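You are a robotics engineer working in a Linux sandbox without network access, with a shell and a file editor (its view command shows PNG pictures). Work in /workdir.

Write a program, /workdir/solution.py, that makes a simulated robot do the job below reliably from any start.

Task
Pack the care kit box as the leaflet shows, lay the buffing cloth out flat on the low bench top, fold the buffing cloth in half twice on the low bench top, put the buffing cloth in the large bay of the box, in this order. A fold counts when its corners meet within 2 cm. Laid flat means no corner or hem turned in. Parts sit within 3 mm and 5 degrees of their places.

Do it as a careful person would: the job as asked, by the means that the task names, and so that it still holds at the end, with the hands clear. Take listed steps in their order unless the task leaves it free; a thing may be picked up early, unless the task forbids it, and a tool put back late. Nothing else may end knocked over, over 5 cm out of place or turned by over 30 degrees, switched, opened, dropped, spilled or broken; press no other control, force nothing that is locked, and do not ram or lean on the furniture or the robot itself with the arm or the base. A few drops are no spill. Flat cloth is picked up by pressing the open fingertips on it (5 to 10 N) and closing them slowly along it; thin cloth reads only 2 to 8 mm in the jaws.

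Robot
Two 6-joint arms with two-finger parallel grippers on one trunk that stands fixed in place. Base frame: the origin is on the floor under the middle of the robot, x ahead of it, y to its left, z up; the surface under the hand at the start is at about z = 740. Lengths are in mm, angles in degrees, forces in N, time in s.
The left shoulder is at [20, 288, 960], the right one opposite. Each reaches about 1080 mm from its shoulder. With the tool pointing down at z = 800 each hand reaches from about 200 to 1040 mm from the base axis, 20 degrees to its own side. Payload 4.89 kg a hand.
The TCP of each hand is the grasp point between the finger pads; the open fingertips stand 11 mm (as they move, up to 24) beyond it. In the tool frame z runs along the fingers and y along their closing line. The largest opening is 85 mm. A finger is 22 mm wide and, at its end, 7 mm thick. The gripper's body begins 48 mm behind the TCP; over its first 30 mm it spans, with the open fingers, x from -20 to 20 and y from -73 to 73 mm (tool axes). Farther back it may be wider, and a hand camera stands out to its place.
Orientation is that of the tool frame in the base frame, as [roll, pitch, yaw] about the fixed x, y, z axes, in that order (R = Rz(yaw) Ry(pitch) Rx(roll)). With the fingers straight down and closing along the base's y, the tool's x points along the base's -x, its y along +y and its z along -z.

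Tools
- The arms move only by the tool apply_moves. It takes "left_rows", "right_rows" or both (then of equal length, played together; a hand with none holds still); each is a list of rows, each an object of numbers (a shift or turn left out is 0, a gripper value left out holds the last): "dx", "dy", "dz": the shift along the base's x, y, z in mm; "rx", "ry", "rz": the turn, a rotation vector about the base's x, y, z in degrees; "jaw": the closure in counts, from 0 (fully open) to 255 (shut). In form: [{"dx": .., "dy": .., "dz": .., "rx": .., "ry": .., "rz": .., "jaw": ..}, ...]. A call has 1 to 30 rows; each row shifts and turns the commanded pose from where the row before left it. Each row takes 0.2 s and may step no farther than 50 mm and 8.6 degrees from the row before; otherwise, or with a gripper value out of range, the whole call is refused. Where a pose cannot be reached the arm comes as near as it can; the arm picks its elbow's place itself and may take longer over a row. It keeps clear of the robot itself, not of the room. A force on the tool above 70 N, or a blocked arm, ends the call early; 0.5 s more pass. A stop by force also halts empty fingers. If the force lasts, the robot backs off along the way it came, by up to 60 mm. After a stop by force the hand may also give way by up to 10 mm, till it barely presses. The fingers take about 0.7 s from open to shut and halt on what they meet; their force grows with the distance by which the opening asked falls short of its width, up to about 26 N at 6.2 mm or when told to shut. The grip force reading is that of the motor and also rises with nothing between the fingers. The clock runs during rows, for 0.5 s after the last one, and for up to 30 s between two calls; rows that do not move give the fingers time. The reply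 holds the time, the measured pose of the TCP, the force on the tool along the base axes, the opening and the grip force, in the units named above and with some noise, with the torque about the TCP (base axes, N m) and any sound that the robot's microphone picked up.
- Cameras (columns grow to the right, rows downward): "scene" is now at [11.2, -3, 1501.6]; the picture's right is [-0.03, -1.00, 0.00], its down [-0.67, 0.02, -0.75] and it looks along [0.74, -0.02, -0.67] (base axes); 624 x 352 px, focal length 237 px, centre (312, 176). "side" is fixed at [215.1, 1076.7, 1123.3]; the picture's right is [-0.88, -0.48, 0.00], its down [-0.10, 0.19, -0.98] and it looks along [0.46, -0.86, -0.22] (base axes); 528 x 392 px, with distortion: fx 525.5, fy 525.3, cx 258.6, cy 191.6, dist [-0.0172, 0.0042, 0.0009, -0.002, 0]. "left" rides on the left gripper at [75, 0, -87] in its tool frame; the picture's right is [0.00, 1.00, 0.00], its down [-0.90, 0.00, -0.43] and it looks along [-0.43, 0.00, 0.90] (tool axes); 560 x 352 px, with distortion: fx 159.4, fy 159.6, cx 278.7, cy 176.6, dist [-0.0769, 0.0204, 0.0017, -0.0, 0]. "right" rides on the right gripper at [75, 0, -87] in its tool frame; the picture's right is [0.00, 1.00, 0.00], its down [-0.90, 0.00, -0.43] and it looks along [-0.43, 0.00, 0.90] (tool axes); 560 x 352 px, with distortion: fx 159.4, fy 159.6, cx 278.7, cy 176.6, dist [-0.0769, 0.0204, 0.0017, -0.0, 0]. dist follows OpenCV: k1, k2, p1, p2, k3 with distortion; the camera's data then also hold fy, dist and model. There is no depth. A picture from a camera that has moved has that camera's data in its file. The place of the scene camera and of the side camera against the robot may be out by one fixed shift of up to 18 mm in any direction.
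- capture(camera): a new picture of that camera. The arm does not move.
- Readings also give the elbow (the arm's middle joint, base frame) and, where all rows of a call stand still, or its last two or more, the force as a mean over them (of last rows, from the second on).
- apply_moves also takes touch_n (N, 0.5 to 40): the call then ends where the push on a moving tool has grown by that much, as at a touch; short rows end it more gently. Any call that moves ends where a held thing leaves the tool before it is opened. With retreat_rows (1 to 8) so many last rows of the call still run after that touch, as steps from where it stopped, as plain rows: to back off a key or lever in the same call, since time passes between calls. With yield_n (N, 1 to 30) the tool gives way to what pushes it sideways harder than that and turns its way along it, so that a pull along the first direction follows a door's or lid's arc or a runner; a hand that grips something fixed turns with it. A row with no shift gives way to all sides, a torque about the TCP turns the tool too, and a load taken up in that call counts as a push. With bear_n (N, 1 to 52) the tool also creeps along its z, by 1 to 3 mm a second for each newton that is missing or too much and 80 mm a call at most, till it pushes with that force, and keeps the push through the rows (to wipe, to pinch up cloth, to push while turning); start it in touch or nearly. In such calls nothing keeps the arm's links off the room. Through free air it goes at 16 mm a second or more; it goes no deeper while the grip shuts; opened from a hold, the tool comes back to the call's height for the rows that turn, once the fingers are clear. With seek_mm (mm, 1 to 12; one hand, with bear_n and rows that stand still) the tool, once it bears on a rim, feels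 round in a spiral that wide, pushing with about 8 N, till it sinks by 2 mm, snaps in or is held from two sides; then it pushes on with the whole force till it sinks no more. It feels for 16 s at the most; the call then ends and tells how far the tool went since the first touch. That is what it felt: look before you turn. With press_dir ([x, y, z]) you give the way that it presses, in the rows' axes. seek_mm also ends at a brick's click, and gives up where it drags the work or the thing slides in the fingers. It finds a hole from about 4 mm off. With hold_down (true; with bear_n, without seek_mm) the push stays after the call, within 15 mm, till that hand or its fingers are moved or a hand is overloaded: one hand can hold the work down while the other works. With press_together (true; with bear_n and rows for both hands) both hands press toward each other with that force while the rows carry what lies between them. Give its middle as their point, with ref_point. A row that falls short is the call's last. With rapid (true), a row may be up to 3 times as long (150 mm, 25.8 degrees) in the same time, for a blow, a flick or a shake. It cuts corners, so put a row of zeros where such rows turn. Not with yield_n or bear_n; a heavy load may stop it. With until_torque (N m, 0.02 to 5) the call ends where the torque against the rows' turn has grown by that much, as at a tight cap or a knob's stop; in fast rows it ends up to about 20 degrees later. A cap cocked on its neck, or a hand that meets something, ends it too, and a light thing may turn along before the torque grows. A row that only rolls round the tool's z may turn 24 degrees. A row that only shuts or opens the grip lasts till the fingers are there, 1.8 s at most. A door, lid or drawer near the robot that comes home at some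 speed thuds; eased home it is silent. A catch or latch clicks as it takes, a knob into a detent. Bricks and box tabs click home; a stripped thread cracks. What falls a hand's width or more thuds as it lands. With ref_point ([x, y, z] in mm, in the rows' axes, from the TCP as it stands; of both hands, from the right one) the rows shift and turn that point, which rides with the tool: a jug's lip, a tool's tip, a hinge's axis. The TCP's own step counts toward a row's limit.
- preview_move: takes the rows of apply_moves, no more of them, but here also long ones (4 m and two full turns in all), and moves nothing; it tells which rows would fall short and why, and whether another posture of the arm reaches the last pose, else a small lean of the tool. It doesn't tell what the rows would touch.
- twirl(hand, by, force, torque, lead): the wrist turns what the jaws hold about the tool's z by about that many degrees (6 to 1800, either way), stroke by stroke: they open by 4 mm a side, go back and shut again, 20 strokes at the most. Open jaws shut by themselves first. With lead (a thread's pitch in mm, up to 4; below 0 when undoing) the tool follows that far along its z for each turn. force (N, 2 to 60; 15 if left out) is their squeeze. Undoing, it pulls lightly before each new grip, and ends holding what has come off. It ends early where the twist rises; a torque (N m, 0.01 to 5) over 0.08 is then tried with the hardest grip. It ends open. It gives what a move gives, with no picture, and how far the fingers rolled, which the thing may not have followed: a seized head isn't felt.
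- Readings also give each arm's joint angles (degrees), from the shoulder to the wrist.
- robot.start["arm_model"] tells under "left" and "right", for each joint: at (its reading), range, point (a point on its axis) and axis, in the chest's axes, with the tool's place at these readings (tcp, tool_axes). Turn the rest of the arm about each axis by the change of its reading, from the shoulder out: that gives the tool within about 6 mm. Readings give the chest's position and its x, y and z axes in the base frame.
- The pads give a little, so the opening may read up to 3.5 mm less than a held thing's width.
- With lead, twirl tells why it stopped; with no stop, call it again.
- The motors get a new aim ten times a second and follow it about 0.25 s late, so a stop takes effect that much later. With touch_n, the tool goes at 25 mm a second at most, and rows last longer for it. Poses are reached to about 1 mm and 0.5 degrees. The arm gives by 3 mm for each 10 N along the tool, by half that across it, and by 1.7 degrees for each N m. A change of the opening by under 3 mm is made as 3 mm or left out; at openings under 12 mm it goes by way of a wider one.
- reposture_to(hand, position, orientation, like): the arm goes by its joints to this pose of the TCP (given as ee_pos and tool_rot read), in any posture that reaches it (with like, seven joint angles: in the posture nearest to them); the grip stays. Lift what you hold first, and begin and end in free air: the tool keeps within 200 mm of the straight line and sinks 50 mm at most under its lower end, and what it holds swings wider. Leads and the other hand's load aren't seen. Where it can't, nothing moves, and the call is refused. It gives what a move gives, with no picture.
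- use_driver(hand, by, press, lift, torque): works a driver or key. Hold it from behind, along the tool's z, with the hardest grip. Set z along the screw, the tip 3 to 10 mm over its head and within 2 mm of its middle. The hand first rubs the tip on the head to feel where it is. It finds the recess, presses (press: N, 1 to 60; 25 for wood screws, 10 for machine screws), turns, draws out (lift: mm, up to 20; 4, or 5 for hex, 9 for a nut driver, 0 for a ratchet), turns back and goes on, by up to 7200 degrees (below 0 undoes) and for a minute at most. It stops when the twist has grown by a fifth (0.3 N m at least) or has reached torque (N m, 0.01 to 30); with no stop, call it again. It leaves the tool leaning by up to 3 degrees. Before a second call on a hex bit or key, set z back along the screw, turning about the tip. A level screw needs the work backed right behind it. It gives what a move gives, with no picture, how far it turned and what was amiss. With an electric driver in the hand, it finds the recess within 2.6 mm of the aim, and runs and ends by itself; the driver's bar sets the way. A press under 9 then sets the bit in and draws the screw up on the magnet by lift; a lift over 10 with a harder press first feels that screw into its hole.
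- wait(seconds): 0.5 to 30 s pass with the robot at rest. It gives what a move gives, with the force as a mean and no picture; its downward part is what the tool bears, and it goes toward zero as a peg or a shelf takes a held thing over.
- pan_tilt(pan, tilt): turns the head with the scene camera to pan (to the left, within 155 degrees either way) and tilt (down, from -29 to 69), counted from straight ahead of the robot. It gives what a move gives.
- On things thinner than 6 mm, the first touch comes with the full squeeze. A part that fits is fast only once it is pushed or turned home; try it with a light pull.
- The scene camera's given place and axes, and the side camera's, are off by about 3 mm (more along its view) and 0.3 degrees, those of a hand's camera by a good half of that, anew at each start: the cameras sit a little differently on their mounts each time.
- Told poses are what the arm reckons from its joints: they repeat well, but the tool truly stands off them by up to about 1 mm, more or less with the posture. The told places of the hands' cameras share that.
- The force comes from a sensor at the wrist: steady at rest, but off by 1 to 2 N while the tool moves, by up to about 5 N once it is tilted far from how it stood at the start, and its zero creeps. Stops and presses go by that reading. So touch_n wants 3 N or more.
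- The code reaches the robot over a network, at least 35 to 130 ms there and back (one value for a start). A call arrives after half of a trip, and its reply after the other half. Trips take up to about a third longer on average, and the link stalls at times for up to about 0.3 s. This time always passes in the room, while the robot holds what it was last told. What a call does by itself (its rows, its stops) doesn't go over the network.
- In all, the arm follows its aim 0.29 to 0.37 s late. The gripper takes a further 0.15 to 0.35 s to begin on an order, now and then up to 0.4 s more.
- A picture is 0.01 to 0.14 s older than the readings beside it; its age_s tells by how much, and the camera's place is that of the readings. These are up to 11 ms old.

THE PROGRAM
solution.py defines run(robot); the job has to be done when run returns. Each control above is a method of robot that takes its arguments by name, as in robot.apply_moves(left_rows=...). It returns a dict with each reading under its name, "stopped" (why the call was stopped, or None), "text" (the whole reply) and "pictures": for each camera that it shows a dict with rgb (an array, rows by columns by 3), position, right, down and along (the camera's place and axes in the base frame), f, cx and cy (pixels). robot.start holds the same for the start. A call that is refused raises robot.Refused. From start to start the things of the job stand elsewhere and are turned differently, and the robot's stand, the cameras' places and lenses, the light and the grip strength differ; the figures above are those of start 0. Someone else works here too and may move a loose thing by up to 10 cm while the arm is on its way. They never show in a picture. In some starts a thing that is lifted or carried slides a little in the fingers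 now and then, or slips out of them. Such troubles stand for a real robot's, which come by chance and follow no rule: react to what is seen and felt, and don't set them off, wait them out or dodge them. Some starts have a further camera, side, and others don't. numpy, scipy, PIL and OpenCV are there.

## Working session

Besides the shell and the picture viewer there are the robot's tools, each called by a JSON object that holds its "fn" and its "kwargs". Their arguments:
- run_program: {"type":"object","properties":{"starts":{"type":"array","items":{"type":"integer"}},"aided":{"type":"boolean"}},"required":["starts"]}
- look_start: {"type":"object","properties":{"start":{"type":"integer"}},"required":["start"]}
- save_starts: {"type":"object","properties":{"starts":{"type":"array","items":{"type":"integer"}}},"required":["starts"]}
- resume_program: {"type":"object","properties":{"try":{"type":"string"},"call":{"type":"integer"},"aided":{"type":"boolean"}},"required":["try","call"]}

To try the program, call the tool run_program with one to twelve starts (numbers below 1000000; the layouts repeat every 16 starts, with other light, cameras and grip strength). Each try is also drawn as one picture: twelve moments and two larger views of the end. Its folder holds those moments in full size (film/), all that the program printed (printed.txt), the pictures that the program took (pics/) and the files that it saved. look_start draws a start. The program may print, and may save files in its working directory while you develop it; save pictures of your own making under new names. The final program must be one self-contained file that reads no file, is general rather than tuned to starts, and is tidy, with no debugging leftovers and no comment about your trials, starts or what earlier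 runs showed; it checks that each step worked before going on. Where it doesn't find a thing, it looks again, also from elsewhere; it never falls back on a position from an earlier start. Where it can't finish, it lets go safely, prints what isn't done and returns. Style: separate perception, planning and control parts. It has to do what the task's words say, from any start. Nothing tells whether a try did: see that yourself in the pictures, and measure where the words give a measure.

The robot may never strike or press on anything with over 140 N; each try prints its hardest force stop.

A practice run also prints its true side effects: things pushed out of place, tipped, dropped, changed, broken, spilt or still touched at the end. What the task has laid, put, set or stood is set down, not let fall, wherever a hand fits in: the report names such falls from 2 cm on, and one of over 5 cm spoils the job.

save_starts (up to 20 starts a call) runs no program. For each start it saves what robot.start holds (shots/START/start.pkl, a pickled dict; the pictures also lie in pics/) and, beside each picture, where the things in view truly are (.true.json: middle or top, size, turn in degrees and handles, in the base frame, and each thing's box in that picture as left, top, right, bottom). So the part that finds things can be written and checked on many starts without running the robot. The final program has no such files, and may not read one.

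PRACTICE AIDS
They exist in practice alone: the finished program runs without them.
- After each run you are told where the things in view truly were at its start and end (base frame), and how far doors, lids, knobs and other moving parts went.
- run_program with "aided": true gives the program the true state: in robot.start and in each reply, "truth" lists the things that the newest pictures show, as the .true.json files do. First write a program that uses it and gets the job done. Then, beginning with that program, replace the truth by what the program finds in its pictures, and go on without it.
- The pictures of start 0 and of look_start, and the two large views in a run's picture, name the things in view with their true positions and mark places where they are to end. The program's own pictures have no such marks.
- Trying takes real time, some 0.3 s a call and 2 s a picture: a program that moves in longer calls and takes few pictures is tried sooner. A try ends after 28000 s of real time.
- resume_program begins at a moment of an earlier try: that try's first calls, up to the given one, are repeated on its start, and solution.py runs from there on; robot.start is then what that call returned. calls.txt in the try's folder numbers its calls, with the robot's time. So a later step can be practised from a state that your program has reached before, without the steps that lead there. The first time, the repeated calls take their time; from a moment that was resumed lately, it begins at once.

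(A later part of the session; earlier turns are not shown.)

View /tmp/o60.png

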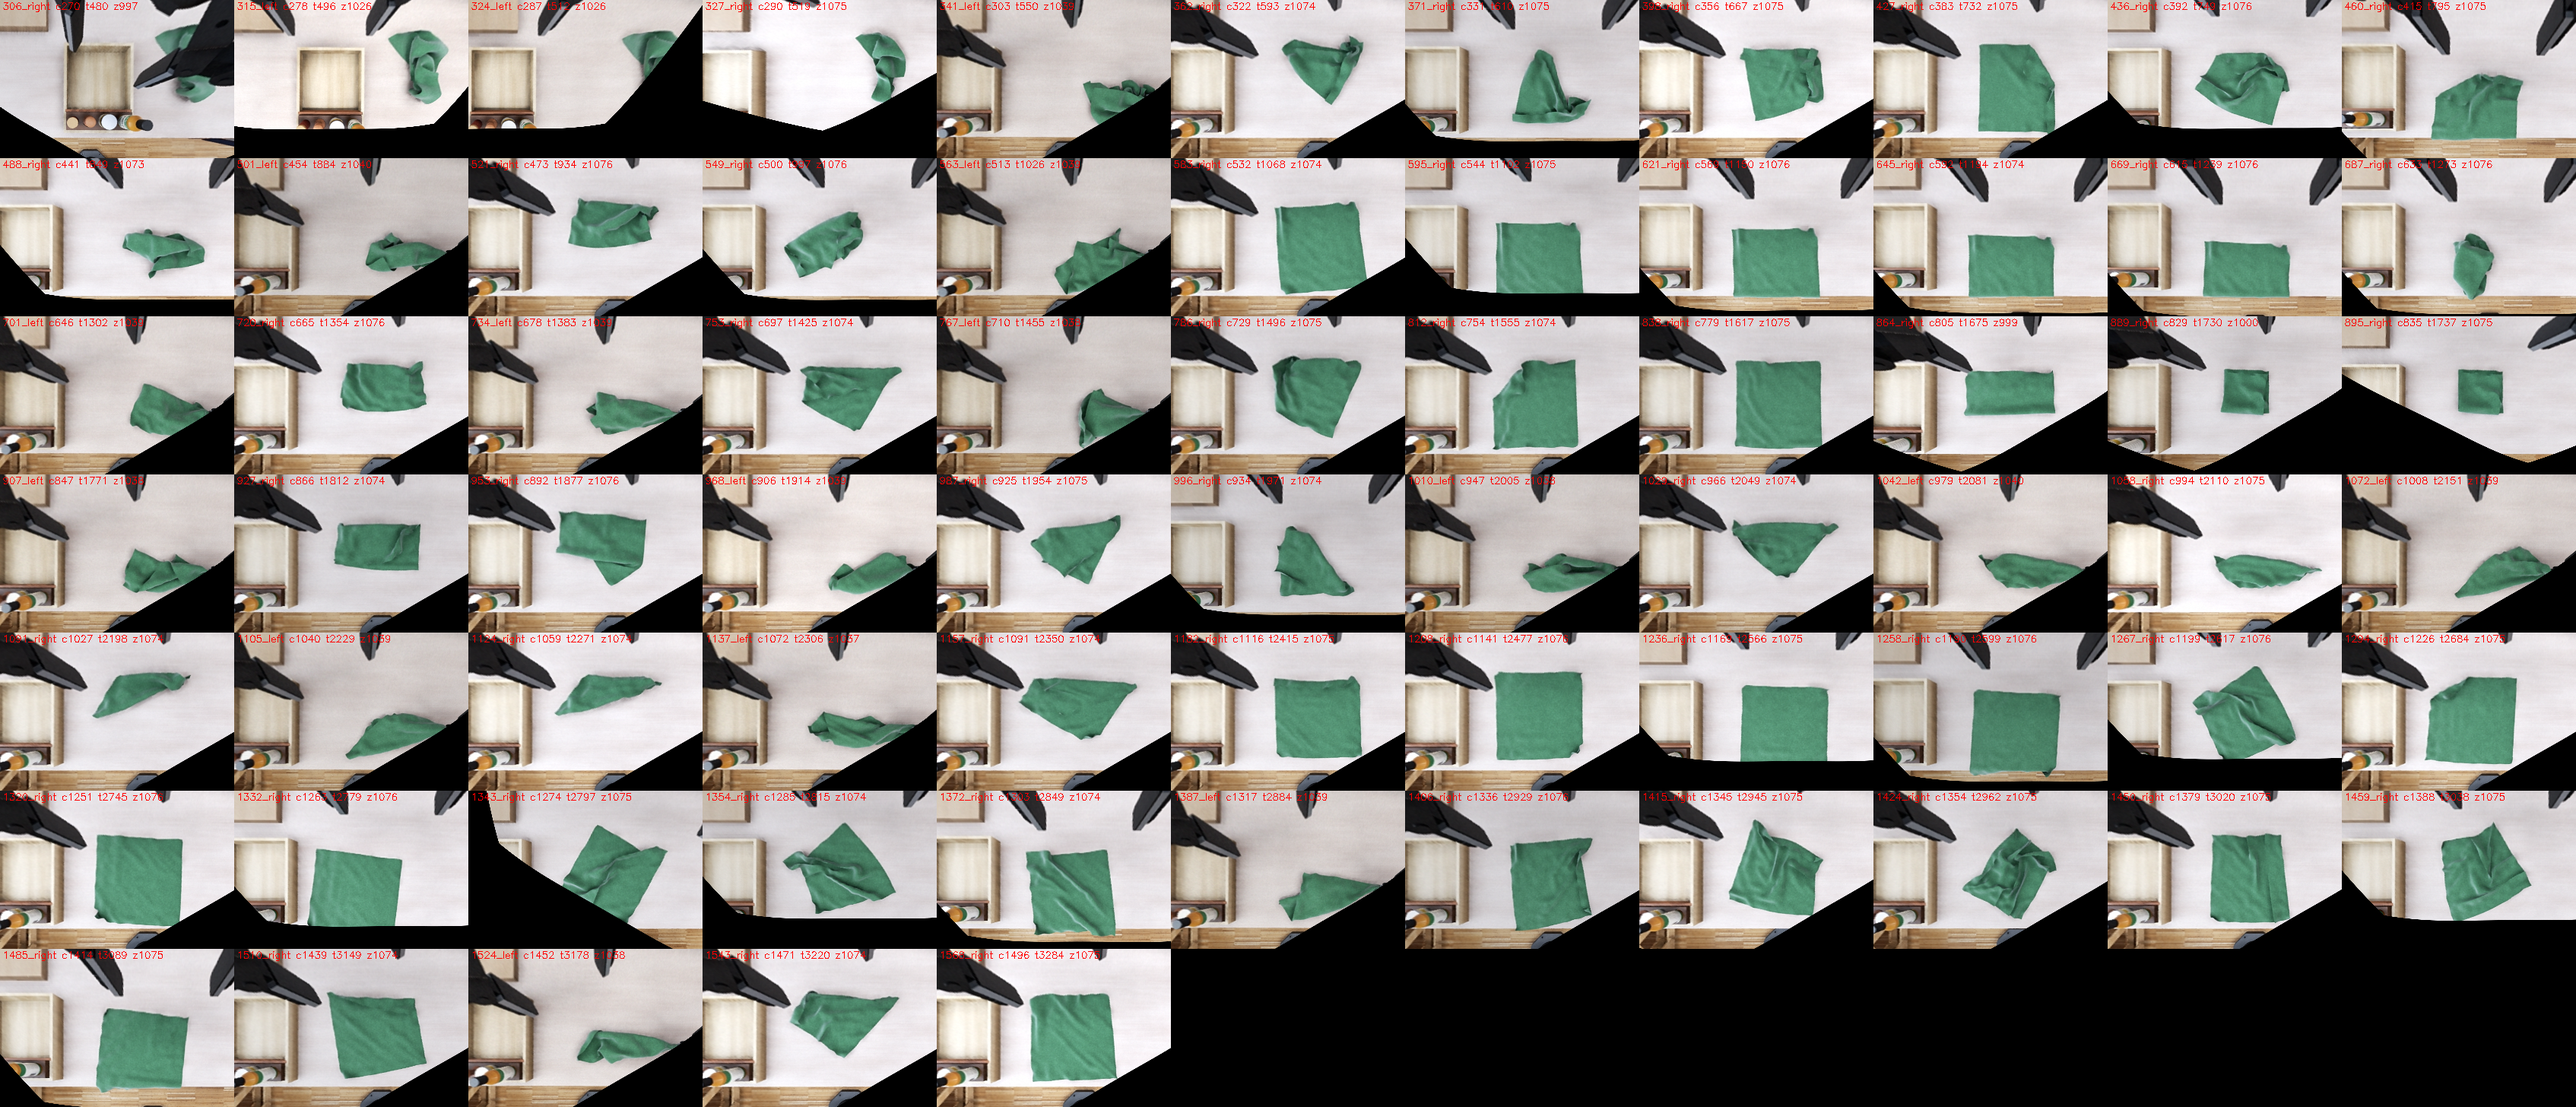

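View /tmp/o59.png

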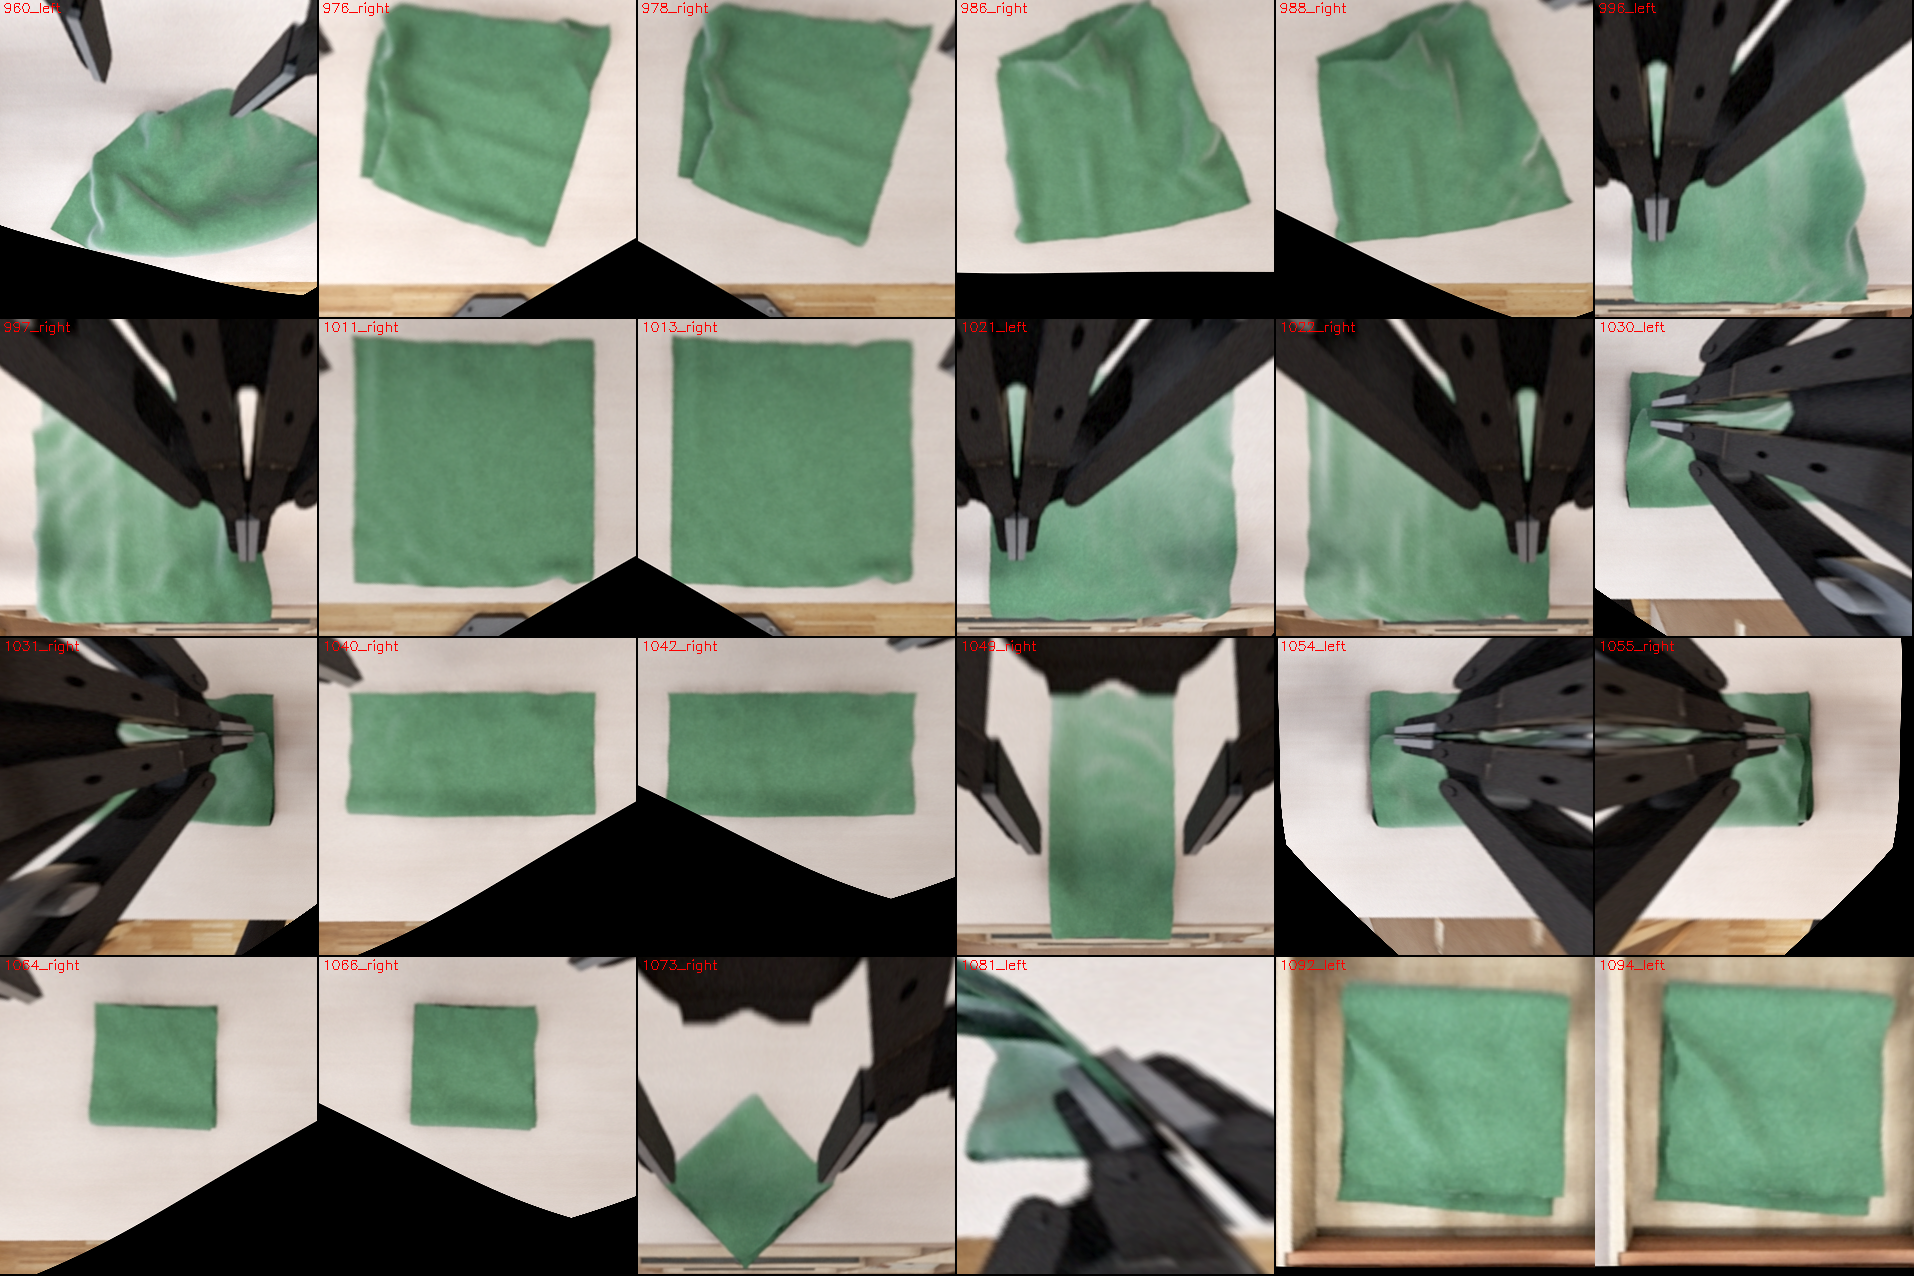

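```bash
cd /workdir; cmp solution.py runs/052_start54/solution.py && echo "identical to the file that was run"; grep -nE "DEV|open\(|truth|imwrite|pickle" solution.py; python3 -m py_compile solution.py && echo compiles; for r in runs/051_start51 runs/051_start52 runs/052_*; do echo "$r: slips $(grep -E '^(Trying|Spreading).*(left the tool|slipped)' $r/printed.txt | wc -l), refolds $(grep -c 'not lie neatly folded' $r/printed.txt), refits $(grep -c 'would not go in' $r/printed.txt)"; done
```

```text
identical to the file that was run
1203:    def is_open(self, tool, opening, own):
1247:        elif near.is_open(tool, opening, own):
compiles
runs/051_start51: slips 1, refolds 0, refits 0
runs/051_start52: slips 0, refolds 0, refits 2
runs/052_start54: slips 1, refolds 2, refits 0
runs/052_start56: slips 0, refolds 0, refits 0
runs/052_start57: slips 0, refolds 0, refits 0
runs/052_start58: slips 0, refolds 1, refits 0
runs/052_start59: slips 1, refolds 2, refits 1
runs/052_start60: slips 6, refolds 1, refits 0
runs/052_start61: slips 0, refolds 0, refits 1
runs/052_start62: slips 0, refolds 0, refits 0
```

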